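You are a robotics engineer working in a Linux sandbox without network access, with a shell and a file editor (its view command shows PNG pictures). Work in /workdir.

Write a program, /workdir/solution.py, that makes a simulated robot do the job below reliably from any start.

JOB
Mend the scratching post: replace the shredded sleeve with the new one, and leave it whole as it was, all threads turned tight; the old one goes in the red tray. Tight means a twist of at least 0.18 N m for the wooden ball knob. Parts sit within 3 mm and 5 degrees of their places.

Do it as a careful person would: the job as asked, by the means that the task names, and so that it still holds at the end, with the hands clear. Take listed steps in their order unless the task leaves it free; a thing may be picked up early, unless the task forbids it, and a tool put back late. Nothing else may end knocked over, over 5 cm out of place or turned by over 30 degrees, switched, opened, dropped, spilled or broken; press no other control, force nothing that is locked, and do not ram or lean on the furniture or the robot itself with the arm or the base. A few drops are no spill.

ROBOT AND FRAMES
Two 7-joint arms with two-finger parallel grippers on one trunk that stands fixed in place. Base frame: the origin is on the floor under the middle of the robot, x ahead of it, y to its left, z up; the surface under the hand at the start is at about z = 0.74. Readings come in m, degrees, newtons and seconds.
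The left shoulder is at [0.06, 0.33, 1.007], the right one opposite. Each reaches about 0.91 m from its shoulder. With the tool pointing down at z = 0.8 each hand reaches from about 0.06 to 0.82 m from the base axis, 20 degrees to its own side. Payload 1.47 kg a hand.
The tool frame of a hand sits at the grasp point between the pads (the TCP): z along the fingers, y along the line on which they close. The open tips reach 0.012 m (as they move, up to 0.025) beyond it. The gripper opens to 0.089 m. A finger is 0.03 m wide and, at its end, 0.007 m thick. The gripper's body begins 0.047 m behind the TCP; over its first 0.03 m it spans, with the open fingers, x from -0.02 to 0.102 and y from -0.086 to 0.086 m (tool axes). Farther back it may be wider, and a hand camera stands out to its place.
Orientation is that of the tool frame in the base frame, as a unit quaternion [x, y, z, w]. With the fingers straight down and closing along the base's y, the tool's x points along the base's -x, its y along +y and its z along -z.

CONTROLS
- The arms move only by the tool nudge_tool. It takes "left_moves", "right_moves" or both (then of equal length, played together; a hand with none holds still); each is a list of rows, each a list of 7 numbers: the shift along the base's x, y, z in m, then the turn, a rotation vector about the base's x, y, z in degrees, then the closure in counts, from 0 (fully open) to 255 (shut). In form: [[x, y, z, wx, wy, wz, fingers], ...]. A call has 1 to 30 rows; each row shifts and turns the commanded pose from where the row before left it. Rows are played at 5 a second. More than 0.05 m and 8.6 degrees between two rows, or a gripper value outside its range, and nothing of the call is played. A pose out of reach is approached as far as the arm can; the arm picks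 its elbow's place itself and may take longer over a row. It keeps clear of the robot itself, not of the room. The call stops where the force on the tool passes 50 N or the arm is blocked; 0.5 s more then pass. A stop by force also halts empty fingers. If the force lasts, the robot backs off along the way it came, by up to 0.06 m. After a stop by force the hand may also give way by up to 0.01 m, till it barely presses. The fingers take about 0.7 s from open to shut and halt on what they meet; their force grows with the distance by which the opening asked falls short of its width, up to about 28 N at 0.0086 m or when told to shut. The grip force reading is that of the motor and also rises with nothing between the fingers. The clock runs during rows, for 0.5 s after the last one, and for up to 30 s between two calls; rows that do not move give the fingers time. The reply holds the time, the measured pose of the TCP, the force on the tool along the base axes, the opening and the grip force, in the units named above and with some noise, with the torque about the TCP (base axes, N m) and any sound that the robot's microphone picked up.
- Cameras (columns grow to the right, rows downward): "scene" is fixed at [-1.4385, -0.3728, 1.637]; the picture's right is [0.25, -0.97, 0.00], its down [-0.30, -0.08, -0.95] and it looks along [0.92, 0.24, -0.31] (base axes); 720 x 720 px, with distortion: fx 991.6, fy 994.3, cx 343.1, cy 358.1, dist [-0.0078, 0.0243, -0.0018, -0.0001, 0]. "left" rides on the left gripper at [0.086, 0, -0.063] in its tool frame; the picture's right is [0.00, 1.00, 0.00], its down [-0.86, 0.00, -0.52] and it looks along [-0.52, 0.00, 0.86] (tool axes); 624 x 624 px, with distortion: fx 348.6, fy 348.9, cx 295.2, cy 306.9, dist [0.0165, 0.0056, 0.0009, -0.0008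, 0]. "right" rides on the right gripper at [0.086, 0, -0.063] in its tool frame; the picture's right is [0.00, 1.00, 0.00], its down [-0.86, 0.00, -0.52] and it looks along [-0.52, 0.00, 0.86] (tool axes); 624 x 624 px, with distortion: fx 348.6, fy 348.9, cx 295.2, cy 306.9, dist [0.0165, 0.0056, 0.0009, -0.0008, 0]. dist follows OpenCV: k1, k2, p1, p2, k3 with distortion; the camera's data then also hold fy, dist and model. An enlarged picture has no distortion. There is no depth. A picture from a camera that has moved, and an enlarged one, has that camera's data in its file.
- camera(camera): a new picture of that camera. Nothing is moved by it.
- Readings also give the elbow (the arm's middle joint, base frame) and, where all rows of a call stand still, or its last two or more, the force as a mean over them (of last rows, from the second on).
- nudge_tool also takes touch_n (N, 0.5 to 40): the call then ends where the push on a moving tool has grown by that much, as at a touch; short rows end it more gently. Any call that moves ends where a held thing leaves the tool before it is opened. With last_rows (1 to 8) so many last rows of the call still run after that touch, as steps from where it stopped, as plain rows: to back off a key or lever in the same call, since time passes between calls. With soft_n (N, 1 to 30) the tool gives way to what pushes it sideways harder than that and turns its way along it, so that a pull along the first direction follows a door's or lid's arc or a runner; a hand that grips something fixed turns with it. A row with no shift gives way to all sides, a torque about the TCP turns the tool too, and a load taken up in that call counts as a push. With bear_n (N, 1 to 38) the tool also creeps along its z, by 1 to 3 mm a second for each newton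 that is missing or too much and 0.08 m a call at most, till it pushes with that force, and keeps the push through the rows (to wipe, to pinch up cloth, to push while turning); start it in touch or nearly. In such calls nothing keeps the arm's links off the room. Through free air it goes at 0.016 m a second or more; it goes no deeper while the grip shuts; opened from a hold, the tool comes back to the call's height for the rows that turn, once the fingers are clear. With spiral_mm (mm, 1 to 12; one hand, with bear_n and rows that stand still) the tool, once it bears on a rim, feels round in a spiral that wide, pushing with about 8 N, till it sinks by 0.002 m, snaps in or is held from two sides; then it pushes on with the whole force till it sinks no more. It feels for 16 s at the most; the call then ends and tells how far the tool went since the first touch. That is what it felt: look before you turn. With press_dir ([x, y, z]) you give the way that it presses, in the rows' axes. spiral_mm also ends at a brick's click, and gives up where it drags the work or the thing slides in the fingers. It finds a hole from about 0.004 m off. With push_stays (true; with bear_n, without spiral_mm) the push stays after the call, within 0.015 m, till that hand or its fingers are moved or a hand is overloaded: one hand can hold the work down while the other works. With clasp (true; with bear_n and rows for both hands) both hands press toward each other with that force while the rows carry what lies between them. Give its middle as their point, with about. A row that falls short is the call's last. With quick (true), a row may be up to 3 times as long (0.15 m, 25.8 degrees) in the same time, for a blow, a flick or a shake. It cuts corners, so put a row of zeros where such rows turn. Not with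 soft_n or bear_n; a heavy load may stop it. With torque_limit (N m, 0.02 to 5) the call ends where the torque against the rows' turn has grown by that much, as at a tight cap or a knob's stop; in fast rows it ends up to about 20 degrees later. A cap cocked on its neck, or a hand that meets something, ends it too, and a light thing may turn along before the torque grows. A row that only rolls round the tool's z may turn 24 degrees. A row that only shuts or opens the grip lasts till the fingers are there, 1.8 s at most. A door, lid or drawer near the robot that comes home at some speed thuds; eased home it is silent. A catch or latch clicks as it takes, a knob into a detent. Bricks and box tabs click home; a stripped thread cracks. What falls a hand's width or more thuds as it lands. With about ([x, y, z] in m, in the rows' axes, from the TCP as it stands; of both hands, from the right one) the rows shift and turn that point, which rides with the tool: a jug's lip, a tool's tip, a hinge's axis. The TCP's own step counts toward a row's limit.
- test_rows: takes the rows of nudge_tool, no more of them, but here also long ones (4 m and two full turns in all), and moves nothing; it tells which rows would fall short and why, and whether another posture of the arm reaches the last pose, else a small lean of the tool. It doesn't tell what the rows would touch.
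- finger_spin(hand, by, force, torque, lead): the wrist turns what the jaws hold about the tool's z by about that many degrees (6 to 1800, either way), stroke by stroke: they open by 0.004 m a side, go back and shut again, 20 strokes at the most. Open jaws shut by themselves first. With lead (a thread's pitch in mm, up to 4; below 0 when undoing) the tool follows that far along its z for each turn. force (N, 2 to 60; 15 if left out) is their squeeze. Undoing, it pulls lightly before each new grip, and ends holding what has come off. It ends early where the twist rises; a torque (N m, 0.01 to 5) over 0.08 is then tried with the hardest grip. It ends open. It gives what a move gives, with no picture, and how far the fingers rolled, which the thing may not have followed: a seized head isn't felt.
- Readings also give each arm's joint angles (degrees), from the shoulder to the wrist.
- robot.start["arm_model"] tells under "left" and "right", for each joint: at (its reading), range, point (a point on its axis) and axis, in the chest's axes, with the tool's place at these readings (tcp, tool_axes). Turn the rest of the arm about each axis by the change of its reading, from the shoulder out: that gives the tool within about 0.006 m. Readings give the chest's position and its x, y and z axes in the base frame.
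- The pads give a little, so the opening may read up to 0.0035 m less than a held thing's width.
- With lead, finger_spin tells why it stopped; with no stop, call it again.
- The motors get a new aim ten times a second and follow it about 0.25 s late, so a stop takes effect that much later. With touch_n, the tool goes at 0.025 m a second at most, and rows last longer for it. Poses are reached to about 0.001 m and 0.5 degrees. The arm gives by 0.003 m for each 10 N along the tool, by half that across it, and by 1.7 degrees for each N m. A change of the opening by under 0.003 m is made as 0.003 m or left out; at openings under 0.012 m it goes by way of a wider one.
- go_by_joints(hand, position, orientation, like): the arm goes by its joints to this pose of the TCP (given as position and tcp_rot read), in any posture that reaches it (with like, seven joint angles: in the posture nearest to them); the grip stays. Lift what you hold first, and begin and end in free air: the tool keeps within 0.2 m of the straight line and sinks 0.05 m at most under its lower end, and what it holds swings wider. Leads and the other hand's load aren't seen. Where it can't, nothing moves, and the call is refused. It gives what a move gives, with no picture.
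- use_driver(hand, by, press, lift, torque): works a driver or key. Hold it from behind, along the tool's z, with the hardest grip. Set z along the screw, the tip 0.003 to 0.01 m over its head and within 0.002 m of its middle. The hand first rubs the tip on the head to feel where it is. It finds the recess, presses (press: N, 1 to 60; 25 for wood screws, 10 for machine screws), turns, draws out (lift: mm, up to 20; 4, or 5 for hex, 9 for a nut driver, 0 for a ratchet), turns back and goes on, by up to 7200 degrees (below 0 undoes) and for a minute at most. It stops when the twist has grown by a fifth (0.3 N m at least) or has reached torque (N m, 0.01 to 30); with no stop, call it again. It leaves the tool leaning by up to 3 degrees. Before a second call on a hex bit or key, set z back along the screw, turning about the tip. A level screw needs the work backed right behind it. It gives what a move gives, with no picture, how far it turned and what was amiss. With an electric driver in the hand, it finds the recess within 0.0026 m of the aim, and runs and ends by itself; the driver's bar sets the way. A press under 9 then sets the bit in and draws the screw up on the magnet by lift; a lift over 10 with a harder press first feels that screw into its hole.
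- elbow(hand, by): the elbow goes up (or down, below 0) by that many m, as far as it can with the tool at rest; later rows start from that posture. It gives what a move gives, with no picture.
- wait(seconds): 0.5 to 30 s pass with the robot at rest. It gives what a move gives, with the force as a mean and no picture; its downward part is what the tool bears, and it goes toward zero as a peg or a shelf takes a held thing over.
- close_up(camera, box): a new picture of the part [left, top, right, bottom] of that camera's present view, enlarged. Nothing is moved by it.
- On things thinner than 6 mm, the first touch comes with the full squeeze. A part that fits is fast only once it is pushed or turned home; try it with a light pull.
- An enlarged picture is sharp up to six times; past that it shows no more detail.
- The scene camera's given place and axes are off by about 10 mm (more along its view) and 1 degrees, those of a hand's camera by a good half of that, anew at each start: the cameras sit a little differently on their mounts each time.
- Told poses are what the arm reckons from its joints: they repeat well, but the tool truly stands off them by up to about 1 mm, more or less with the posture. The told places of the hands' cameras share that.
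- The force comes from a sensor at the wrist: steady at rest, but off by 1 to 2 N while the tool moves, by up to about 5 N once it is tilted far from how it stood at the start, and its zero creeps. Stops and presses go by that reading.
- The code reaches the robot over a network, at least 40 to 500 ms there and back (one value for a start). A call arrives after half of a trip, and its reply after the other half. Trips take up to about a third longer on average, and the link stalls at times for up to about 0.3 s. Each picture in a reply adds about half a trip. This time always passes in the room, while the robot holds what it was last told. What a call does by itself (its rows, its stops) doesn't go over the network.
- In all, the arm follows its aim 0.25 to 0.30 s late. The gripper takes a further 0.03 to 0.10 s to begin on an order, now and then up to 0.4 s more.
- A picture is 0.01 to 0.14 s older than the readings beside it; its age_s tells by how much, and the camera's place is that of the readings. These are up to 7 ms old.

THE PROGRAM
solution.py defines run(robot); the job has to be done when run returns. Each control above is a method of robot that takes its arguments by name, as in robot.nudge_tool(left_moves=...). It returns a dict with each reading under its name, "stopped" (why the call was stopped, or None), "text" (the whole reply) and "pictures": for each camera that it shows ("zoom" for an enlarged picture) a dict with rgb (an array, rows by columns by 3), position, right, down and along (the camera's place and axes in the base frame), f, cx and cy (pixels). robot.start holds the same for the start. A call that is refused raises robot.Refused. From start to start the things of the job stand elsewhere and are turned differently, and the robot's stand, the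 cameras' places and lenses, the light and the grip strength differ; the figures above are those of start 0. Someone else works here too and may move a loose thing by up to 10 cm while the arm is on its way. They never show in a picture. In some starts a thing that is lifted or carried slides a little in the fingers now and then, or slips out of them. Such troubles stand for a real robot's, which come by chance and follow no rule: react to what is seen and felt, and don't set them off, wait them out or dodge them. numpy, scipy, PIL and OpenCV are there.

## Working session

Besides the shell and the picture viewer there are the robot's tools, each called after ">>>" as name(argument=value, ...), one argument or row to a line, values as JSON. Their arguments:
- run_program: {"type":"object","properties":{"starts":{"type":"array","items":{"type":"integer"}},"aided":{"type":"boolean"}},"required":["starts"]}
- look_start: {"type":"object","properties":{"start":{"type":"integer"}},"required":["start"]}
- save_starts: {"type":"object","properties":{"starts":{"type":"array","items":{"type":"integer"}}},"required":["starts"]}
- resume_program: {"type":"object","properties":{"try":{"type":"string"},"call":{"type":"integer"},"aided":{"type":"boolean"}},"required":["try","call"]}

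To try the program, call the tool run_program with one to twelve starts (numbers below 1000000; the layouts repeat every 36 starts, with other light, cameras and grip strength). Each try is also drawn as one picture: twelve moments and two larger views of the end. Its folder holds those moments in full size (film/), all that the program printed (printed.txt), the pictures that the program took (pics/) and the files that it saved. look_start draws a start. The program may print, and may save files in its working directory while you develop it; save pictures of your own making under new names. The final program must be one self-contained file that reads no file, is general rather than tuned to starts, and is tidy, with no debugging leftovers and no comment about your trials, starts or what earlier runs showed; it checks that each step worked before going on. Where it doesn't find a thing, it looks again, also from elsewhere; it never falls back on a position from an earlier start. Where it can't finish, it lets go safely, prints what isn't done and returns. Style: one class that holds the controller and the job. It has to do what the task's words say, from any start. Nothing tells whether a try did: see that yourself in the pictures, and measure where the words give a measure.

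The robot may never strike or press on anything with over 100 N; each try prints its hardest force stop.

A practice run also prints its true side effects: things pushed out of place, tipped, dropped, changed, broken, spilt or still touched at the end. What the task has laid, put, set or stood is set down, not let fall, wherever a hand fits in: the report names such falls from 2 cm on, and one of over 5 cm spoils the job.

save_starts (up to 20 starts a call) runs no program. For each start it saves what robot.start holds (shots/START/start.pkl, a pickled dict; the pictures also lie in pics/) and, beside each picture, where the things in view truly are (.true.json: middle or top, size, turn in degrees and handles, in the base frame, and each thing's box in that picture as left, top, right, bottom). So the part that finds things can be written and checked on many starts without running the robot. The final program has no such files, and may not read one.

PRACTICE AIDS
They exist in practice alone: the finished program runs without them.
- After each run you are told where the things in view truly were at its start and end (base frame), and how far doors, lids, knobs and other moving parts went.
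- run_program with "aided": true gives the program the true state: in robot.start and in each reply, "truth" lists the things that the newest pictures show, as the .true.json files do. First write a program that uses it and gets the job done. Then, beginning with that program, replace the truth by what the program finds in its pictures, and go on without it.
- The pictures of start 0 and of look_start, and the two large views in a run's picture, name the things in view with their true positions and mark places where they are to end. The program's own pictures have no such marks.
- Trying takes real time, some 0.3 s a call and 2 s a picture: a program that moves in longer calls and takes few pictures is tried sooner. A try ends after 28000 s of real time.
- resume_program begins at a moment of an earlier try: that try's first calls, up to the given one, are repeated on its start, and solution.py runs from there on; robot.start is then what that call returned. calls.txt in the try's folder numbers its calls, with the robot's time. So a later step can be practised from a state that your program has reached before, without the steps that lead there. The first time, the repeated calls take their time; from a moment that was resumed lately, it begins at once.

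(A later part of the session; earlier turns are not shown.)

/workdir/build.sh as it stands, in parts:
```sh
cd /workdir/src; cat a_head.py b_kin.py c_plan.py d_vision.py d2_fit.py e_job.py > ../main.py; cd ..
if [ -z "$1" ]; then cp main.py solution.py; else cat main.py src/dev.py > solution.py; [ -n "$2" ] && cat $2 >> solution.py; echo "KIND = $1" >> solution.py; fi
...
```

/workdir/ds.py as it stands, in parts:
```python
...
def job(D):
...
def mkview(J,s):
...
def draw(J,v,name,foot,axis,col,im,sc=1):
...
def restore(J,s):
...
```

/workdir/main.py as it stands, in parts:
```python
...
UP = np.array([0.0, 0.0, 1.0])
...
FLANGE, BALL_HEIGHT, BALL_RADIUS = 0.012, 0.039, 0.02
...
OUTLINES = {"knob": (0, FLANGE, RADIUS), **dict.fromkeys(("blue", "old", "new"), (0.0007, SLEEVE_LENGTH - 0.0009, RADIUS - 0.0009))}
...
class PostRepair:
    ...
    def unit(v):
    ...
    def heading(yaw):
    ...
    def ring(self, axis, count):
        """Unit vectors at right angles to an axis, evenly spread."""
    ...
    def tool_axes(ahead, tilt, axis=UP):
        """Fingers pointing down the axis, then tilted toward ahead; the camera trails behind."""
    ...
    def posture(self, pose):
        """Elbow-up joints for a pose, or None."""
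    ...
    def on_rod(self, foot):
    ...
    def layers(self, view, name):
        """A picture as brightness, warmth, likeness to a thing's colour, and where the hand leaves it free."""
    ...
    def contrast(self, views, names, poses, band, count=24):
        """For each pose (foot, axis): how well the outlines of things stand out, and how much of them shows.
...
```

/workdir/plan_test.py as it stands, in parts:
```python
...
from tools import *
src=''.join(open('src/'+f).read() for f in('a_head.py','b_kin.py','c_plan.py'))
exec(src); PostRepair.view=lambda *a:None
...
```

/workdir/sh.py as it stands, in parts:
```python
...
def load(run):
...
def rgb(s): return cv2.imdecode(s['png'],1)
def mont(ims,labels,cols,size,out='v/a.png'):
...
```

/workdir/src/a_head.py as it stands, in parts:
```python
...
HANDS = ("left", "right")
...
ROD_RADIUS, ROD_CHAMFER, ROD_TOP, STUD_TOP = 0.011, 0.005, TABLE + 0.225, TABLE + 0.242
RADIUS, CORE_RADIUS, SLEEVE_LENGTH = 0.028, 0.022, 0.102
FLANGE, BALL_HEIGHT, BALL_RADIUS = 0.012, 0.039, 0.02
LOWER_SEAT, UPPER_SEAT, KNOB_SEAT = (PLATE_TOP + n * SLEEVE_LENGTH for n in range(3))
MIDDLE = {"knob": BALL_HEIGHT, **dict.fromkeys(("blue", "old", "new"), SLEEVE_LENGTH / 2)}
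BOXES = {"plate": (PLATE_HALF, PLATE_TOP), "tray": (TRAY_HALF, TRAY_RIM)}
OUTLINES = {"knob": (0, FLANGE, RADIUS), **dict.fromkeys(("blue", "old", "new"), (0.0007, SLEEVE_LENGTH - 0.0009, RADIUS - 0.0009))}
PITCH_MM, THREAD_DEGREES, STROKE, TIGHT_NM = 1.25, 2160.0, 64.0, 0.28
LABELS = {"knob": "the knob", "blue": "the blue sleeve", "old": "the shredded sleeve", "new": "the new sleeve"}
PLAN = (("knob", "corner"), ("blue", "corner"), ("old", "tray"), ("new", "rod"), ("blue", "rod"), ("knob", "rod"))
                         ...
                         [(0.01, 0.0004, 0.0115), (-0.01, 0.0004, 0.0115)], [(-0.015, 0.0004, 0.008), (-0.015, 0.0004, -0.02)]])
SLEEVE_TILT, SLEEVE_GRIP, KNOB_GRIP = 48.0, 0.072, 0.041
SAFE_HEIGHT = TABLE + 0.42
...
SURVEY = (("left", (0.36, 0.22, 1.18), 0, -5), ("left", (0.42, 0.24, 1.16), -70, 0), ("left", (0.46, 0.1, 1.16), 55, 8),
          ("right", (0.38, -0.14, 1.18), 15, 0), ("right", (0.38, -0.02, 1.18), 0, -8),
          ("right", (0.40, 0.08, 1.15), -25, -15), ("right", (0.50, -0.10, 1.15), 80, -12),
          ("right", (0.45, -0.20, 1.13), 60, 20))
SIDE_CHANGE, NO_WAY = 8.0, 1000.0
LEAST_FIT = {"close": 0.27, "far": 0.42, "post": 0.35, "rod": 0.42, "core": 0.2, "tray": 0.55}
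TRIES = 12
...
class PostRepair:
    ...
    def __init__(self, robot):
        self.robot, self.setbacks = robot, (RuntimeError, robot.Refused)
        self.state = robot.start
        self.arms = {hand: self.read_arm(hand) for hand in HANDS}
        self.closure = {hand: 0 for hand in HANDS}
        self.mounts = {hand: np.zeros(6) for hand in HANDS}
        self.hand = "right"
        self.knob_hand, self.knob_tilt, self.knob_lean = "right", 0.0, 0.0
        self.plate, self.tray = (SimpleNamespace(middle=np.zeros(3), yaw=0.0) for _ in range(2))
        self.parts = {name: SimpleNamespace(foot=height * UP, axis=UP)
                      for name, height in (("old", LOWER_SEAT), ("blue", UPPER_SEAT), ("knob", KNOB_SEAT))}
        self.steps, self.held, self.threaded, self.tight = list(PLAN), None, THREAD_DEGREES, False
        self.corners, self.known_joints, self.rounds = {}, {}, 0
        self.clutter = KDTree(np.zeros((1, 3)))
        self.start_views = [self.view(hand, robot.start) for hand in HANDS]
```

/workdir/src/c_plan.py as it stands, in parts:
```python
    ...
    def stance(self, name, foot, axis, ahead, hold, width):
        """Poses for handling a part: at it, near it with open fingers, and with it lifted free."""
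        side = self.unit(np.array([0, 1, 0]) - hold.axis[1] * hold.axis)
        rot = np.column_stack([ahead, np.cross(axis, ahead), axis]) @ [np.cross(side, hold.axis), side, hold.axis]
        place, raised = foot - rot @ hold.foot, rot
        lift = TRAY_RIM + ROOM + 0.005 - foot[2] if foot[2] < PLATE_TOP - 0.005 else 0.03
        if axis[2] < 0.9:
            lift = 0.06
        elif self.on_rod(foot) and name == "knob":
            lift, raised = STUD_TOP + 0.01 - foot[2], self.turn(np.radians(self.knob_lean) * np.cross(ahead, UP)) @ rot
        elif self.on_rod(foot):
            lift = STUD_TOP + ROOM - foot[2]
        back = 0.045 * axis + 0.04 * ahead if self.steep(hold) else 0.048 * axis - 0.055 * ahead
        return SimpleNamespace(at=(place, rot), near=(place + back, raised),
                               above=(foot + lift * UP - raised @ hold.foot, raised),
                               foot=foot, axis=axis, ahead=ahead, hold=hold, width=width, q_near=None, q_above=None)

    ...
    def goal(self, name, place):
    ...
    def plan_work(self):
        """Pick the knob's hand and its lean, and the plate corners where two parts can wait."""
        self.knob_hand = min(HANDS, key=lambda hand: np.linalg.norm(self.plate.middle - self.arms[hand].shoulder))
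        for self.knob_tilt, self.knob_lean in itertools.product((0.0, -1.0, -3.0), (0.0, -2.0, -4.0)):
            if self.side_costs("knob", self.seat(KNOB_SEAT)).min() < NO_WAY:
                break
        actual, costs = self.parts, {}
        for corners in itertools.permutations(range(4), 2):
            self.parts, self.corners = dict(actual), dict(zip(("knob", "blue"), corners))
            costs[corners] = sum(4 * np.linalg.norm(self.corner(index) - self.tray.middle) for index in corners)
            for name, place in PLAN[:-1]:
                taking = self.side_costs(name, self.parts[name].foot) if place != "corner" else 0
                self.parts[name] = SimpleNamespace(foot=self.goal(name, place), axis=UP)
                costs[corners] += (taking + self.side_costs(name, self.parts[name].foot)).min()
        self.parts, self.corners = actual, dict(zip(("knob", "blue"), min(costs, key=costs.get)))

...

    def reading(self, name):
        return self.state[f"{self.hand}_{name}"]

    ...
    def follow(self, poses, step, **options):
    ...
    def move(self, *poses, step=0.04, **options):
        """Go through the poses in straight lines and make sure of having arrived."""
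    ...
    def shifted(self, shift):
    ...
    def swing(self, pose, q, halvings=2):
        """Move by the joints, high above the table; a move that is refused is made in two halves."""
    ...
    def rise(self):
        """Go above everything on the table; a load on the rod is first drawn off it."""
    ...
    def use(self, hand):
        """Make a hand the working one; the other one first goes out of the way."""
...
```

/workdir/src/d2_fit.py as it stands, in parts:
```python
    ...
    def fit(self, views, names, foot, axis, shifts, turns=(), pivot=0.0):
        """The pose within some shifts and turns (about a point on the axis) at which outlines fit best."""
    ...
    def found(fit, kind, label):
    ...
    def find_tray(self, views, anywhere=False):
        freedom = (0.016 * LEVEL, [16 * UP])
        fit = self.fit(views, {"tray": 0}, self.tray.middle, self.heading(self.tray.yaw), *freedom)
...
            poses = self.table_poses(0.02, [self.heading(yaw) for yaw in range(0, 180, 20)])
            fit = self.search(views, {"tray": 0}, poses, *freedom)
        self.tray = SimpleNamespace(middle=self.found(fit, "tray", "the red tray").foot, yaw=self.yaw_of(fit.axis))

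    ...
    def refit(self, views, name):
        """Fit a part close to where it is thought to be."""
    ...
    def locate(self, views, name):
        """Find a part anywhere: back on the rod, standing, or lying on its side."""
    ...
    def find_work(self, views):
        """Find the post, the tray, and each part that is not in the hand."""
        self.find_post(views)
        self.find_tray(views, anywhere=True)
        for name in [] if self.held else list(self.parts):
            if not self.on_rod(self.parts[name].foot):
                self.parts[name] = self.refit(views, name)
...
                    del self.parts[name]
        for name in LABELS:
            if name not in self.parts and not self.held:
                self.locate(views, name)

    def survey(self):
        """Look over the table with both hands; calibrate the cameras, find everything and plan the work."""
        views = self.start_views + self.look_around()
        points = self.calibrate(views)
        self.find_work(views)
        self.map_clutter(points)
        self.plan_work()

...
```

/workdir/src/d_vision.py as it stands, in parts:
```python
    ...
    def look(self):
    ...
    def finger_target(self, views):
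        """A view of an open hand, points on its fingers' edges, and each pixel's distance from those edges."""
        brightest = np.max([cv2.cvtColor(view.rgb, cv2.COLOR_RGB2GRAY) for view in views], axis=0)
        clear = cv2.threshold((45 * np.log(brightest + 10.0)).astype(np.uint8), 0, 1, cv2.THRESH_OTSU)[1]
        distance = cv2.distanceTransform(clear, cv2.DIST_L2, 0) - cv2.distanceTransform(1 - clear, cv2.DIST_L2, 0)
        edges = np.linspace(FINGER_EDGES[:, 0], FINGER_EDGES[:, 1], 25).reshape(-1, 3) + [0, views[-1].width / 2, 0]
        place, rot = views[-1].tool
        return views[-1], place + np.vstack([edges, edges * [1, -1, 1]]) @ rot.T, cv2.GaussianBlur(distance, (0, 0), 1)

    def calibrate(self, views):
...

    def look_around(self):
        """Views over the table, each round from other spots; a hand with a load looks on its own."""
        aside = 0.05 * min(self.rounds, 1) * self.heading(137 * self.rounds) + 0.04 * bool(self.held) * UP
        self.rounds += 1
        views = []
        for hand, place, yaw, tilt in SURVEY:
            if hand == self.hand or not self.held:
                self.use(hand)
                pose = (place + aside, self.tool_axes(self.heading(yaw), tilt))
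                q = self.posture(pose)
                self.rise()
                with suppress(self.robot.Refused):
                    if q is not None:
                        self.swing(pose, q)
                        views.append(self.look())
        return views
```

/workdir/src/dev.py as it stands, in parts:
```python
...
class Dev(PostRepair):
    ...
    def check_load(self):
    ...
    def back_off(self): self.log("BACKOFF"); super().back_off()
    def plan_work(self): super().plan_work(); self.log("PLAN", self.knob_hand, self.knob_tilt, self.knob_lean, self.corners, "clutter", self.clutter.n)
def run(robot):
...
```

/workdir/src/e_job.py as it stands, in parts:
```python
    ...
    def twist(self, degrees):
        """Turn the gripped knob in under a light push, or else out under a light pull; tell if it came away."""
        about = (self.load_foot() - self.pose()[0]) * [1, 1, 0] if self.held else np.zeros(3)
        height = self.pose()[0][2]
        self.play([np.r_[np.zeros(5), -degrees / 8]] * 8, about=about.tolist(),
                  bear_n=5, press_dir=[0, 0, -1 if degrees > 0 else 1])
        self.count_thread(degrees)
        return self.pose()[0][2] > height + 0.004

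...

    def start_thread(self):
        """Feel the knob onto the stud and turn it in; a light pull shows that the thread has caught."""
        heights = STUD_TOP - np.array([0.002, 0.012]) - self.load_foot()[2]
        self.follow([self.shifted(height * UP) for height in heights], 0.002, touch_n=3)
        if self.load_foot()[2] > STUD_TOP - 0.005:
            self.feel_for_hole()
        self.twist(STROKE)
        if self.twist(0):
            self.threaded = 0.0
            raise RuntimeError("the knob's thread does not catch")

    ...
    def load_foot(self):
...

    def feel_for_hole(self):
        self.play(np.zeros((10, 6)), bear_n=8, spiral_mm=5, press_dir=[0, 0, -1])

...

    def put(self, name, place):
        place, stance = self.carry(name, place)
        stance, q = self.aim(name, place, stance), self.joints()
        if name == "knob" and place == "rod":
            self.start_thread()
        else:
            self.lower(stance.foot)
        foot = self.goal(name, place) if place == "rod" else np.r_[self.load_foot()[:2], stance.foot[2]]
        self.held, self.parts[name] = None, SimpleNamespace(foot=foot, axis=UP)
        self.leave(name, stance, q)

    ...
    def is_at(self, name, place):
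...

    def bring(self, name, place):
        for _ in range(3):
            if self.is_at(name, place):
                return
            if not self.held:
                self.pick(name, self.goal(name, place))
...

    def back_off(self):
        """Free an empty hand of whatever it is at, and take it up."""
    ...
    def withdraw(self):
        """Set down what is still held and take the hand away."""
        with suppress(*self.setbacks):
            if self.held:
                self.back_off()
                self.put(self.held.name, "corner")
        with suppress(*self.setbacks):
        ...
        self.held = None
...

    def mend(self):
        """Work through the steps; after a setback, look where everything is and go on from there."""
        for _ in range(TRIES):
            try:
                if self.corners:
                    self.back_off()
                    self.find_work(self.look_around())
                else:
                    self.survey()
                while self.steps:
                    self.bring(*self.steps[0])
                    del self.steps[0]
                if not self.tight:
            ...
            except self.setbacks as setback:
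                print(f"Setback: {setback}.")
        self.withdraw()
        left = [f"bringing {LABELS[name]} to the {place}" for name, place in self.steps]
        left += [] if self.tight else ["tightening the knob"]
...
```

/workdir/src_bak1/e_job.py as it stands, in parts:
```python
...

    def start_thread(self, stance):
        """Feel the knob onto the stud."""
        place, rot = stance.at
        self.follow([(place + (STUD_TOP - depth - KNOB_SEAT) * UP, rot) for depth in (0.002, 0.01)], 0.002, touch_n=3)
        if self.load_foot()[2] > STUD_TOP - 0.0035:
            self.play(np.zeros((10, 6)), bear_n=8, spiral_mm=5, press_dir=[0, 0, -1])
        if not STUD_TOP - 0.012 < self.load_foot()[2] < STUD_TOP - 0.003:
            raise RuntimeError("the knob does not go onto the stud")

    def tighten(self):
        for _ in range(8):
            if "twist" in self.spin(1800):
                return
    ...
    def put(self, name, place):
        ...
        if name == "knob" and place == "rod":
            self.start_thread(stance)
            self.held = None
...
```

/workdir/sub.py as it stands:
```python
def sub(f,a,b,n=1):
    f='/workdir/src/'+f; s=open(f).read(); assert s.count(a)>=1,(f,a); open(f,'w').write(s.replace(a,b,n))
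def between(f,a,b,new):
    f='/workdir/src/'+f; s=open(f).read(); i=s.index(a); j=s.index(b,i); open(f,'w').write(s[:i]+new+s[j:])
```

```bash
cd /workdir; grep -n "^P\|V load.*knob" runs/022_start23/log.txt | cut -c1-200 | head -36; grep -h "V tray" runs/022*/log.txt | grep " 1 err" | cut -c1-100
```

```text
14:PLAN right 0.0 -2.0 {'knob': 2, 'blue': 3} clutter 3886
15:PICK knob
40:   V load #13 knob shift [-1.1 0.3 -0.4] err [-0.1 0.2 -0.8] tilt 1.4/0 knob:0.57 knob:0.57
41:PUT knob corner
44:   V load #14 knob shift [0.1 -0.8 -0.5] err [-0.2 -0.5 -1.2] tilt 1.0/1 knob:0.61 knob:0.60
53:PICK blue
64:PUT blue corner
74:PICK old
87:PUT old tray
98:PICK new
110:PUT new rod
144:PICK blue
158:PUT blue rod
172:PICK knob
182:   V load #45 knob shift [-0.3 -0.2 -0.8] err [0.9 -0.4 -0.5] tilt 0.5/0 knob:0.63 knob:0.63
183:PUT knob rod
185:   V load #46 knob shift [0.1 0.5 -0.3] err [0.6 -0.1 -0.6] tilt 0.7/1 knob:0.64 knob:0.64
193:PICK knob
203:   V load #50 knob shift [-0.9 -0.2 -1.1] err [-0.5 -0.0 -0.7] tilt 0.3/0 knob:0.63 knob:0.63
204:PUT knob rod
206:   V load #51 knob shift [0.1 0.3 -0.1] err [0.5 -0.5 -0.8] tilt 0.6/0 knob:0.63 knob:0.63
214:PICK knob
224:   V load #55 knob shift [-0.6 -0.2 -1.5] err [0.1 -0.3 -1.0] tilt 0.0/0 knob:0.64 knob:0.64
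225:PUT knob rod
227:   V load #56 knob shift [-0.0 0.0 0.1] err [-0.2 -0.9 -1.4] tilt 0.0/0 knob:0.64 knob:0.64
235:PRINT Setback: the knob does not get to its place.
257:PICK knob
268:   V load #68 knob shift [0.2 0.3 -0.5] err [0.2 -0.7 -0.5] tilt 0.5/0 knob:0.63 knob:0.63
269:PUT knob rod
271:   V load #69 knob shift [-0.1 -0.0 -0.2] err [0.0 -0.7 -0.4] tilt 0.1/1 knob:0.64 knob:0.64
279:PICK knob
289:   V load #73 knob shift [0.1 -0.4 -0.4] err [0.2 -0.5 -0.2] tilt 0.4/1 knob:0.64 knob:0.64
290:PUT knob rod
292:   V load #74 knob shift [-0.2 0.2 -0.2] err [0.1 -0.8 -0.7] tilt 0.2/0 knob:0.64 knob:0.64
300:PICK knob
310:   V load #78 knob shift [-0.3 -0.4 -0.3] err [0.7 -0.3 -0.8] tilt 0.6/1 knob:0.63 knob:0.63
   V tray #24 1 err [-0.3 0.2] yaw 0.2 tray:0.55
   V tray #35 1 err [-0.2 -3.9] yaw -1.2 tray:0.73
   V tray #24 1 err [1.3 -2.1] yaw -0.5 tray:0.78
   V tray #24 1 err [-2.4 0.4] yaw -0.3 tray:0.62
   V tray #24 1 err [-1.6 -7.2] yaw 2.4 tray:0.63
   V tray #24 1 err [1.5 -0.2] yaw 1.7 tray:0.70
   V tray #24 1 err [1.7 -0.7] yaw -1.5 tray:0.64
```

```bash
cd /workdir; sed -n 216,228p runs/022_start0/log.txt | cut -c1-370; cat > t6.py <<'EOF'
from ds import *
import ds
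items=[]
for r in ['020_start43']+['022_start%d'%k for k in (0,12,23,31,37,50)]:
    D=load(r); J=job(D)
    for i,s in enumerate(D['shots'][:56]):
        if s['held'] and s['held'].name=='knob' and 'check_load' in s['stack']: items.append((J,s,mkview(J,s)))
    if r=='022_start0':
        ims=[]
        for i in (24,25,26,27,28,29):
            s=D['shots'][i-1]; restore(J,s); v=mkview(J,s); im=v.rgb.copy(); draw(J,v,'rod',J.plate.middle,UP,(0,255,0),im); im[J.layers(v,'rod')[...,3]==0,0]|=64; ims.append(im)
        mont(ims,'123456',3,480)
for br,fr in ((0.02,0.028),(0.0197,0.028),(0.0195,0.028),(0.02,0.0275),(0.0197,0.0275),(0.0195,0.0275),(0.0197,0.0271)):
    ds.BALL_RADIUS=br; OUTLINES['knob']=(0,FLANGE,fr); out=[]
    for J,s,v in items:
        restore(J,s); J.look=lambda:v; J.check_load(); J.check_load(); p,R=v.tool; a=J.unit(-R[:,0]*[1,1,0]); h=J.held
        e=(p+R@(h.foot+0.0295*h.axis)-s['truth']['wooden ball knob']['centre'])*1000
        t,sh_=J.contrast([v],{'knob':0},np.r_[p+R@h.foot,R@h.axis][None],0.001)
        out.append((e@a,e@R[:,1],e[2],np.degrees((R@h.axis)@a),t[0]/sh_[0]))
    out=np.array(out); print(br,fr,len(out),out.mean(0),out.std(0))
EOF
OMP_NUM_THREADS=1 python3 t6.py
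```

```text
   677.3 l nudge_7  p[0.5744, 0.1331, 1.0339] F[-1.1, -0.1, -0.6] w0.0392 q[17, 14, 4, 88, -1, 77, 2]  
   V load #53 knob shift [0.1 0.1 0.5] err [0.5 0.2 -0.7] tilt 0.4/0 knob:0.59 knob:0.59
   V post #53 2 err [1.6 0.1] yaw 0.0 core:0.91
   681.0 l nudge_3  p[0.5742, 0.1331, 1.0342] F[-1.0, -0.3, -0.5] w0.0392 q[17, 14, 4, 88, -1, 78, 1]  
   683.9 l nudge_14 {'touch_n': 3} p[0.5746, 0.1332, 1.0208] F[-0.9, -0.4, -0.2] w0.0392 q[17, 15, 4, 90, -1, 76, 1] stopped in row 10 (left hand): the force on the tool changed by as much as was asked; the commanded pose now l 
   701.8 l nudge_10 {'bear_n': 8, 'spiral_mm': 5, 'press_dir': [0, 0, -1]} p[0.5748, 0.138, 1.018] F[-10.2, -8.1, 11.0] w0.0392 q[16, 14, 4, 91, 0, 75, 0]  the left tool went since the first touch: [0.0019, 0.0051, 0.0019]
   704.3 l nudge_8 {'bear_n': 5, 'press_dir': [0, 0, -1]} p[0.5754, 0.141, 1.0186] F[-7.8, -5.0, 3.9] w0.0392 q[11, 15, 11, 90, -2, 76, -62]  
   706.8 l nudge_8 {'bear_n': 5, 'press_dir': [0, 0, 1]} p[0.576, 0.1444, 1.0196] F[-3.4, -2.5, -5.5] w0.0392 q[11, 15, 10, 90, -2, 77, -62]  
   709.0 l nudge_2  p[0.5758, 0.1442, 1.0199] F[-0.6, -0.3, -0.1] w0.0704 q[11, 15, 10, 90, -2, 77, -62]  
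   711.9 l nudge_10  p[0.5789, 0.1458, 1.0251] F[-0.8, -0.3, 0.1] w0.0704 q[16, 15, 4, 88, -1, 78, 0]  
   713.2 l nudge_2  p[0.5748, 0.1437, 1.0205] F[-0.7, -0.2, 0.1] w0.0704 q[16, 15, 5, 90, -1, 77, 0]  
   715.3 l nudge_6  p[0.5374, 0.1578, 1.0655] F[-0.8, -0.1, -0.2] w0.0704 q[16, 6, 5, 94, 0, 80, 0]  
   V recheck #54 knob moved 8.4 err [0.3 0.6 -0.2] tilt 0.0/0 knob:0.64
0.02 0.028 41 [-0.11  -0.003 -1.132  0.071  0.515] [0.504 0.506 0.604 0.645 0.046]
0.0197 0.028 41 [-0.335 -0.024 -0.743 -0.047  0.509] [0.541 0.485 0.617 0.8   0.048]
0.0195 0.028 41 [-0.539 -0.004 -0.385 -0.188  0.501] [0.594 0.482 0.652 1.074 0.051]
0.02 0.0275 41 [-0.504 -0.019 -1.002  0.806  0.511] [0.505 0.511 0.61  0.776 0.044]
0.0197 0.0275 41 [-0.884 -0.041 -0.509  0.388  0.511] [0.523 0.487 0.615 0.822 0.045]
0.0195 0.0275 41 [-1.078 -0.05  -0.202  0.282  0.505] [0.585 0.469 0.579 0.769 0.047]
0.0197 0.0271 41 [-1.241 -0.057 -0.36   1.01   0.508] [0.526 0.484 0.61  0.859 0.044]
```

View /workdir/v/a.png

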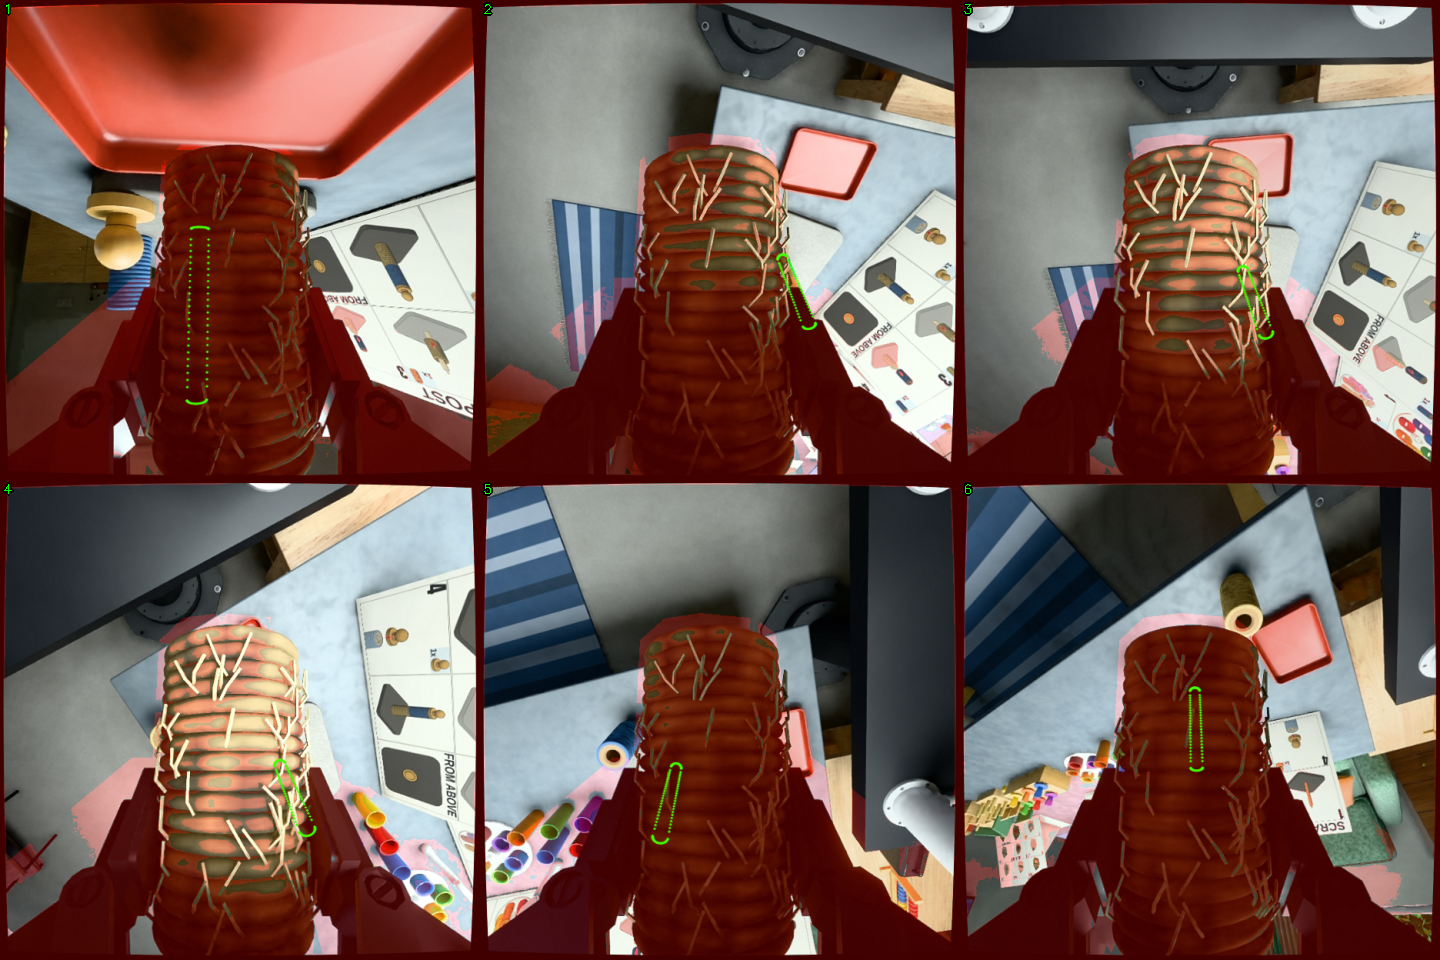

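```bash
cd /workdir; grep -n " 68[0-9]\.\| 67[0-9]\." runs/022_start0/calls.txt | cut -c1-120; cat > solution.py <<'EOF'
import numpy as np
from scipy.spatial.transform import Rotation
def run(robot):
    f=open('log.txt','w',buffering=1); H='left'; S={'r':robot.start}
    def truth():
        c=robot.camera(camera=H); return {t['name']:t for t in c.get('truth') or []}
    def show(tag,t=False):
        r=S['r']; R=Rotation.from_quat(r[H+'_tcp_rot']).as_matrix(); x=''
        if t:
            T=truth(); k=T.get('wooden ball knob',{}); b=T.get('scratching post base',{}); x=('| knob',k.get('centre'),k.get('tilt'),'base',b.get('centre')[:2],b.get('yaw'))
        print(tag,r[H+'_position'],'z',np.degrees(R[:2,2]).round(1),r[H+'_contact_force'],r[H+'_ft_torque'],*x,(r['stopped'] or '')[28:60],file=f)
    def play(rows,**o): S['r']=robot.nudge_tool(**{H+'_moves':[[*map(float,x),255] for x in rows]},**o)
    def goto(p,R):
        r=S['r']; d=p-np.array(r[H+'_position']); w=(R*Rotation.from_quat(r[H+'_tcp_rot']).inv()).as_rotvec(degrees=True); n=int(np.linalg.norm(w)/8)+1
        play([np.r_[0,0,d[2],0,0,0]]+[np.r_[d[:2],0,w]/n]*n+[np.zeros(6)])
    p0=np.array(S['r'][H+'_position'])+[-0.0012,0,-0.007]; R0=Rotation.from_quat(S['r'][H+'_tcp_rot'])
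    for dx,dy in ((0,0),(1,0),(-1,0),(2,0),(-2,0),(0,2),(0,-2),(3,0),(0,3),(-4,0)):
        goto(p0+[dx/1000,dy/1000,0],R0); show(f'--{dx},{dy}')
        play([[0,0,-0.002,0,0,0]]*8,touch_n=3); show('  touch')
        play(np.zeros((8,6)),bear_n=4,soft_n=1,press_dir=[0,0,-1]); show('  soft ',True)
EOF
```

```text
238:238 672.9 s nudge_tool
239:239 674.2 s wait
240:240 674.6 s camera
241:241 677.3 s nudge_tool
242:242 678.7 s wait
243:243 679.1 s camera
244:244 681.0 s nudge_tool
245:245 683.9 s nudge_tool
```

>>> resume_program(
  try="022_start0",
  call=244,
  aided=true,
)

```text
start 0: the program ran to its end; ended at 745 s after 40 calls; force stops 0; side effects: post knob is still touched; picture: runs/023_start0/film.png
truly, at the start (base frame, m): scratching post base middle [0.573, 0.133, 0.861], turned -6.0 degrees; new sleeve middle [0.402, -0.024, 0.791], turned -179.0 degrees; blue sleeve middle [0.573, 0.133, 0.917], turned -6.0 degrees; wooden ball knob middle [0.573, 0.133, 0.997], turned -6.0 degrees; shredded sleeve middle [0.573, 0.133, 0.815], turned -6.0 degrees; post scrap top [0.349, 0.131, 0.744], turned 4.0 degrees; red tray middle [0.349, 0.131, 0.752], turned 4.0 degrees
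truly, at the end (base frame, m): scratching post base middle [0.572, 0.133, 0.861], turned -6.0 degrees; new sleeve middle [0.573, 0.133, 0.815], turned 170.0 degrees; blue sleeve middle [0.573, 0.133, 0.917], turned -10.0 degrees; wooden ball knob middle [0.568, 0.133, 1.012], turned -37.0 degrees; shredded sleeve middle [0.349, 0.129, 0.795], turned 90.0 degrees; post scrap top [0.349, 0.131, 0.744], turned 4.0 degrees; yellow lolly mould middle [0.735, 0.26, 0.779], turned 4.0 degrees; purple lolly mould middle [0.777, 0.202, 0.779], turned 4.0 degrees; red tray middle [0.349, 0.131, 0.752], turned 4.0 degrees; leaflet middle [0.561, 0.44, 0.873], turned -10.0 degrees; red lolly mould middle [0.811, 0.265, 0.779], turned 4.0 degrees; green lolly mould middle [0.853, 0.207, 0.779], turned 4.0 degrees; blue lolly mould middle [0.886, 0.27, 0.779], turned 4.0 degrees; orange lolly mould middle [0.928, 0.212, 0.779], turned 4.0 degrees
```

```bash
cd /workdir; cat runs/023_*/log.txt
```

```text
--0,0 [0.5736, 0.133, 1.0268] z [-0.2 -0.2] [-0.6, -0.2, -0.3] [0.04, -0.08, -0.01] 
  touch [0.5741, 0.1325, 1.0219] z [ 0.1 -0.2] [-1.0, -0.9, 0.2] [0.17, -0.14, 0.01] : the force on the tool changed 
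  soft  [0.5726, 0.1329, 1.0162] z [-0.  -0.2] [-1.5, -0.2, 2.6] [0.1, -0.11, 0.0] | knob [0.573, 0.133, 1.005] 0 base [0.573, 0.133] -6.0 
--1,0 [0.5743, 0.1343, 1.0254] z [-0.5 -0. ] [-0.8, -0.4, -0.5] [0.08, -0.1, -0.01] 
  touch [0.5732, 0.1335, 1.0204] z [-0.6 -0. ] [-0.9, -0.3, -0.5] [0.04, -0.09, 0.0] : the force on the tool changed 
  soft  [0.5721, 0.1331, 1.0164] z [-0.4 -0.1] [-0.7, -1.6, 3.0] [0.05, -0.12, 0.0] | knob [0.572, 0.133, 1.005] 0 base [0.572, 0.133] -6.0 
---1,0 [0.5717, 0.1339, 1.0249] z [-0.3 -0.3] [-0.8, -0.3, -0.6] [0.06, -0.11, 0.0] 
  touch [0.5719, 0.1338, 1.0207] z [-0.3 -0.3] [-0.8, -0.2, -0.3] [0.04, -0.1, 0.0] : the force on the tool changed 
  soft  [0.5721, 0.1332, 1.0162] z [-0.2 -0.2] [-1.1, -0.1, 3.7] [0.07, -0.09, -0.01] | knob [0.572, 0.133, 1.005] 0 base [0.572, 0.133] -6.0 
--2,0 [0.5743, 0.1333, 1.025] z [-0.3 -0.3] [-0.8, 0.0, -0.4] [0.02, -0.11, 0.0] 
  touch [0.5742, 0.1331, 1.0216] z [-0.4 -0.3] [-1.2, -0.3, -0.3] [0.05, -0.06, -0.01] : the force on the tool changed 
  soft  [0.5746, 0.1328, 1.0214] z [-0.2 -0.4] [-1.4, -1.1, 3.7] [0.04, -0.05, 0.0] | knob [0.574, 0.133, 1.01] 2 base [0.572, 0.133] -6.0 
---2,0 [0.571, 0.1341, 1.0243] z [-0.3  0.1] [-0.7, -0.3, -0.5] [0.05, -0.08, -0.01] 
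  touch [0.5711, 0.1339, 1.023] z [ 0. -0.] [-0.9, 0.0, -0.1] [0.04, -0.11, 0.0] : the force on the tool changed 
  soft  [0.5713, 0.1338, 1.023] z [-0.5  0.3] [-1.1, 0.2, 3.6] [0.01, -0.09, 0.0] | knob [0.571, 0.134, 1.012] 3 base [0.572, 0.133] -6.0 
--0,2 [0.5728, 0.1355, 1.0252] z [ 0.  -0.5] [-0.7, -0.2, -0.4] [0.04, -0.09, -0.01] 
  touch [0.5726, 0.1355, 1.0228] z [ 0.  -0.5] [-0.6, 0.0, 0.2] [0.02, -0.13, 0.0] : the force on the tool changed 
  soft  [0.5727, 0.1355, 1.0228] z [ 0.1 -0.5] [-1.3, 0.2, 3.1] [0.02, -0.09, 0.0] | knob [0.572, 0.135, 1.012] 2 base [0.572, 0.133] -6.0 
--0,-2 [0.5727, 0.1318, 1.0242] z [-0.7 -0.1] [-0.9, -0.1, -0.3] [0.02, -0.13, 0.0] 
  touch [0.5718, 0.1331, 1.0163] z [-0.7  0. ] [-2.2, 1.9, 0.9] [0.09, -0.12, 0.01] : the force on the tool changed 
  soft  [0.5718, 0.1331, 1.0162] z [-0.5 -0.1] [-1.5, 1.0, 3.4] [0.06, -0.1, 0.02] | knob [0.572, 0.133, 1.005] 0 base [0.572, 0.133] -6.0 
--3,0 [0.5763, 0.1334, 1.0249] z [-0.6 -0.1] [-0.9, -0.1, -0.5] [0.03, -0.12, 0.0] 
  touch [0.5762, 0.1332, 1.0226] z [-0.7 -0.1] [-0.7, 0.0, 0.4] [0.01, -0.11, 0.0] : the force on the tool changed 
  soft  [0.5766, 0.133, 1.0226] z [-0.6 -0.1] [-1.2, 0.1, 3.2] [0.04, -0.09, -0.01] | knob [0.576, 0.133, 1.011] 3 base [0.572, 0.133] -6.0 
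--0,3 [0.572, 0.1367, 1.0243] z [-0.2  0. ] [-0.6, 0.0, -0.4] [0.01, -0.09, 0.0] 
  touch [0.5723, 0.1368, 1.0232] z [-0.2 -0.1] [-0.6, -0.1, 0.0] [0.01, -0.12, -0.01] : the force on the tool changed 
  soft  [0.5723, 0.1368, 1.0232] z [-0.  -0.1] [-2.2, 0.6, 4.4] [0.01, -0.09, -0.01] | knob [0.572, 0.136, 1.012] 3 base [0.572, 0.133] -6.0 
---4,0 [0.5683, 0.1334, 1.0239] z [-0.2 -0.1] [-0.5, 0.0, -0.4] [0.01, -0.06, -0.01] 
  touch [0.5684, 0.1338, 1.0233] z [-0.2  0. ] [-0.6, 0.0, 0.1] [0.01, -0.09, -0.01] : the force on the tool changed 
  soft  [0.5685, 0.1338, 1.0233] z [-0.2 -0.1] [-0.3, 0.8, 4.0] [0.01, -0.14, -0.01] | knob [0.568, 0.133, 1.012] 3 base [0.572, 0.133] -6.0 
```

```bash
cd /workdir; python3 - <<'EOF'
from sub import *
sub('a_head.py','0.012, 0.039, 0.02\n','0.012, 0.039, 0.0197\n')
sub('a_head.py','"knob": (0, FLANGE, RADIUS), **','"knob": (0, FLANGE, RADIUS - 0.0005), **')
sub('a_head.py','SLEEVE_TILT, SLEEVE_GRIP, KNOB_GRIP = 48.0, 0.072, 0.041','SLEEVE_TILT, SLEEVE_GRIP, KNOB_GRIP, KNOB_LEAN = 48.0, 0.072, 0.041, -5.0')
sub('a_head.py','self.knob_hand, self.knob_tilt, self.knob_lean = "right", 0.0, 0.0','self.knob_hand, self.knob_tilt = "right", 0.0')
sub('a_head.py','self.steps, self.held, self.threaded, self.tight = list(PLAN), None, THREAD_DEGREES, False','self.steps, self.threaded, self.tight = list(PLAN), THREAD_DEGREES, False')
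sub('a_head.py','        self.mounts = {','        self.loads = {hand: None for hand in HANDS}\n        self.mounts = {')
sub('a_head.py','"tray": 0.55}','"tray": 0.4, "far tray": 0.55}')
sub('c_plan.py','np.radians(self.knob_lean)','np.radians(KNOB_LEAN)')
sub('c_plan.py','for self.knob_tilt, self.knob_lean in itertools.product((0.0, -1.0, -3.0), (0.0, -2.0, -4.0)):','for self.knob_tilt in (0.0, -1.5, -3.0, -5.0):')
sub('c_plan.py',"Pick the knob's hand and its lean","Pick the knob's hand and its tilt")
sub('c_plan.py','''    def reading(self, name):''','''    @property
    def held(self):
        """The load of the working hand, or None."""
        return self.loads[self.hand]

    @held.setter
    def held(self, load):
        self.loads[self.hand] = load

    def reading(self, name):''')
between('d_vision.py','    def look_around(','        return views\n','''    def look_around(self):
        """Views over the table, each round from other spots; a hand with a load waits aside."""
        aside = 0.05 * min(self.rounds, 1) * self.heading(137 * self.rounds)
        self.rounds += 1
        views = []
        for hand, place, yaw, tilt in sorted(SURVEY, key=lambda spot: spot[0] != self.hand and self.rounds > 1):
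            if not self.loads[hand]:
                self.use(hand)
                pose = (place + aside, self.tool_axes(self.heading(yaw), tilt))
                q = self.posture(pose)
                self.rise()
                with suppress(self.robot.Refused):
                    if q is not None:
                        self.swing(pose, q)
                        views.append(self.look())
''')
sub('d2_fit.py','''        if anywhere and fit.quality < LEAST_FIT["tray"] + 0.1:''','''        kind = "far tray" if anywhere else "tray"
        if anywhere and fit.quality < LEAST_FIT[kind] + 0.1:''')
sub('d2_fit.py','self.found(fit, "tray", "the red tray")','self.found(fit, kind, "the red tray")')
between('d2_fit.py','        for name in [] if self.held else','    def survey(','''        for name in list(self.parts):
            if not self.on_rod(self.parts[name].foot):
                self.parts[name] = self.refit(views, name)
                if self.parts[name].quality < LEAST_FIT["far"]:
                    del self.parts[name]
        carried = [load.name for load in self.loads.values() if load]
        for name in LABELS:
            if name not in [*self.parts, *carried]:
                self.locate(views, name)

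''')
sub('e_job.py','bear_n=5, press_dir=[0, 0, -1 if','bear_n=4, soft_n=1.5, press_dir=[0, 0, -1 if')
between('e_job.py','    def start_thread(','        self.twist(STROKE)','''    def start_thread(self, stance):
        """Feel the knob onto the stud and turn it in; a light pull shows that the thread has caught."""
        place, rot = stance.at
        for aside in (np.zeros(3), *0.002 * self.ring(UP, 6)):
            self.move((place + aside + 0.01 * UP, rot), step=0.005)
            self.follow([self.shifted(-0.016 * UP)], 0.002, touch_n=3)
            self.settle()
            if self.pose()[0][2] < place[2] + 0.002:
                break
        else:
            raise RuntimeError("the knob does not go onto the stud")
''')
sub('e_job.py','self.start_thread()','self.start_thread(stance)')
between('e_job.py','    def feel_for_hole(','    def put(','''    def settle(self):
        """Press the load down lightly while giving way to the sides."""
        self.play(np.zeros((8, 6)), bear_n=4, soft_n=1, press_dir=[0, 0, -1])

    def lower(self, goal):
        """Let the load down until it rests at the goal's height, easing it along the rod where it catches."""
        for _ in range(12):
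            height = self.load_foot()[2] - goal[2]
            if height < -0.015:
                break
            drop, step = (height - 0.006, 0.005) if height > 0.01 else (0.014, 0.002)
            if not self.follow([self.shifted(-drop * UP)], step, touch_n=4):
                continue
            if self.load_foot()[2] > goal[2] + 0.006:
                self.check_load()
            if self.load_foot()[2] < goal[2] + 0.006:
                return
            if not self.on_rod(goal) or self.load_foot()[2] > ROD_TOP + 0.008:
                break
            self.settle()
        raise RuntimeError(f"{LABELS[self.held.name]} does not come to rest in its place")

''')
between('e_job.py','    def bring(','            if self.is_at(name, place):','''    def use_loaded_hand(self):
        self.use(next((hand for hand in HANDS if self.loads[hand]), self.hand))

    def bring(self, name, place):
        self.use_loaded_hand()
        for _ in range(3):
''')
sub('e_job.py','''        with suppress(*self.setbacks):
            if self.held:
                self.back_off()''','''        with suppress(*self.setbacks):
            self.use_loaded_hand()
            if self.held:
                self.back_off()''')
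between('e_job.py','    def mend(','                while self.steps:','''    def mend(self):
        """Work through the steps. After a setback, look where everything is, but first try a held part again."""
        straight_on = False
        for _ in range(TRIES):
            try:
                if not self.corners:
                    self.survey()
                else:
                    self.back_off()
                    if not straight_on:
                        self.find_work(self.look_around())
''')
sub('e_job.py','''                print(f"Setback: {setback}.")
''','''                print(f"Setback: {setback}.")
                straight_on = bool(self.held) and not straight_on
''')
EOF
cat > x2.py <<'EOF'
TRIES = 6
class X(Dev):
    def lower(self, goal):
        if self.on_rod(goal):
            self.move(self.shifted(np.array([0.003, -0.002, 0]) * (1 if self.held.name == "new" else -1)))
        super().lower(goal)
EOF
bash build.sh X x2.py; cat plan_test.py | head -60; cat pt.sh
```

```text
1177 main.py
import sys,time,numpy as np
from types import SimpleNamespace as NS
from tools import *
src=''.join(open('src/'+f).read() for f in('a_head.py','b_kin.py','c_plan.py'))
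exec(src); PostRepair.view=lambda *a:None
np.set_printoptions(precision=3,suppress=True,linewidth=170)
def world(s):
    S=start(s); T=truth(s); J=PostRepair(NS(start=S))
    b=T['scratching post base']; t=T['post scrap']
    J.plate=NS(middle=np.r_[b['centre'][:2],0],yaw=b['yaw']); J.tray=NS(middle=np.r_[t['top'][:2],0],yaw=t['yaw'])
    J.parts={'knob':NS(foot=J.seat(KNOB_SEAT),axis=UP),'blue':NS(foot=J.seat(UPPER_SEAT),axis=UP),'old':NS(foot=J.seat(LOWER_SEAT),axis=UP),'new':NS(foot=np.r_[T['new sleeve']['centre'][:2],TABLE],axis=UP)}
    if 'leaflet' in T:
        L=T['leaflet']; a=J.heading(L['yaw']); c=np.cross(UP,a)
        J.clutter=KDTree([np.r_[L['centre'][:2],TABLE+0.265*h]+a*u-c*0.096*(1-h) for h in np.linspace(0.1,1,6) for u in np.linspace(-.21,.21,11)])
    return J
if __name__=='__main__':
  for s in (map(int,sys.argv[1:]) if len(sys.argv)>1 else range(36)):
    J=world(s); t0=time.time(); J.plan_work(); t1=time.time()-t0
    out=f"{s:2d} {J.knob_hand[0]} {J.knob_tilt:.0f}/{J.knob_lean:.0f} corners k{(J.plate.yaw+45+90*J.corners['knob'])%360:.0f} b{(J.plate.yaw+45+90*J.corners['blue'])%360:.0f} t{t1:.1f} |"
    for name,goal in (('knob',J.corner(J.corners['knob'])),('blue',J.corner(J.corners['blue'])),('old',J.tray.middle+TRAY_FLOOR*UP),('new',J.seat(LOWER_SEAT)),('blue',J.seat(UPPER_SEAT)),('knob',J.seat(KNOB_SEAT))):
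        J.hand=J.hand_for(name)
        try:
            sc=J.side_costs(name,goal); a=next(J.stances(name,J.parts[name].foot,side_costs=sc)); part=J.parts.pop(name)
            b=next(J.stances(name,goal,UP,J.usual_holds(name)[:1],8.0*(np.arange(2)!=a.side)))
            J.held=NS(name=name,foot=(part.foot-a.at[0])@a.at[1],axis=UP@a.at[1]); J.state[J.hand+'_gripper_width']=0.04 if name=='knob' else 0.056
            r=J.route(a.above,b.above,a.q_above); J.held=None
            y=lambda st:np.degrees(np.arctan2(st.ahead[1],st.ahead[0]))
            out+=f" {name[0]} {y(a):4.0f}/{a.room*1e3:2.0f}>{y(b):4.0f}/{b.room*1e3:2.0f} "+((f"{len(r[0])}:{np.abs(r[1][-1]-b.q_above).max():.1f}"+('' if J.track([b.above,b.at,b.near],r[1][-1]) else 'STUCK')) if r else 'NOROUTE')+('n' if min(a.width,b.width)==0.072 else ' ')+'|'
        except StopIteration as e: out+=f' {name} FAIL|'
        J.parts[name]=NS(foot=goal,axis=UP)
    print(out,flush=True)
python3 plan_test.py $(seq 0 17) > v/p1.txt & python3 plan_test.py $(seq 18 35) > v/p2.txt; wait; cat v/p1.txt v/p2.txt | sed 's/| k[^|]*|$//; s/corners //; s/  */ /g; s/ [23]:0\.[0-7]//g; s/k [-0-9]*\/25>/k/; s/ b [0-9]*\/58>/b/; s/> [0-9]*\/58//; s/ t[0-9.]* //'
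```

```bash
cd /workdir; python3 - <<'EOF'
from sub import *
sub('d_vision.py','spot[0] != self.hand and self.rounds > 1','spot[0] != self.hand')
sub('d2_fit.py','''        views = self.start_views + self.look_around()''','''        self.use("left")
        views = self.start_views + self.look_around()''')
sub('dev.py',' self.knob_lean,','')
EOF
sed -i 's/J=PostRepair(NS(start=S))/J=PostRepair(NS(start=S,Refused=KeyError))/; s#/{J.knob_lean:.0f}##' plan_test.py; export OMP_NUM_THREADS=1; bash pt.sh > v/pt.txt; cut -c1-9 v/pt.txt | tr '\n' ';'; grep -c . v/pt.txt; grep "FAIL\|STUCK\|NOROUTE" v/p1.txt v/p2.txt | cut -c1-250; bash build.sh X x2.py
```

```text
 0 l 0 k2; 1 l 0 k2; 2 l 0 k2; 3 r 0 k1; 4 r 0 k1; 5 l 0 k1; 6 l 0 k2; 7 r 0 k2; 8 l 0 k2; 9 l 0 k6;10 l 0 k1;11 l 0 k4;12 l 0 k4;13 l 0 k2;14 l 0 k1;15 l 0 k2;16 r 0 k3;17 l 0 k2;18 l 0 k2;19 l 0 k2;20 l 0 k2;21 l 0 k2;22 l 0 k2;23 r 0 k2;24 l 0 k2;25 r 0 k1;26 l 0 k2;27 r 0 k3;28 r 0 k1;29 l 0 k2;30 l 0 k9;31 r 0 k1;32 l 0 k1;33 r 0 k2;34 r 0 k1;35 r 0 k2;36
v/p1.txt:12 l 0 corners k49 b319 t5.0 | k  170/25> 110/22 3:0.1 | b  110/58> 100/54 3:0.0 | o   -0/32> 130/30 NOROUTE | n  -10/40>  10/32 3:0.1 | b  100/54> 110/58 3:0.2 | k  110/22> 170/25 3:0.1 |
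1178 main.py
```

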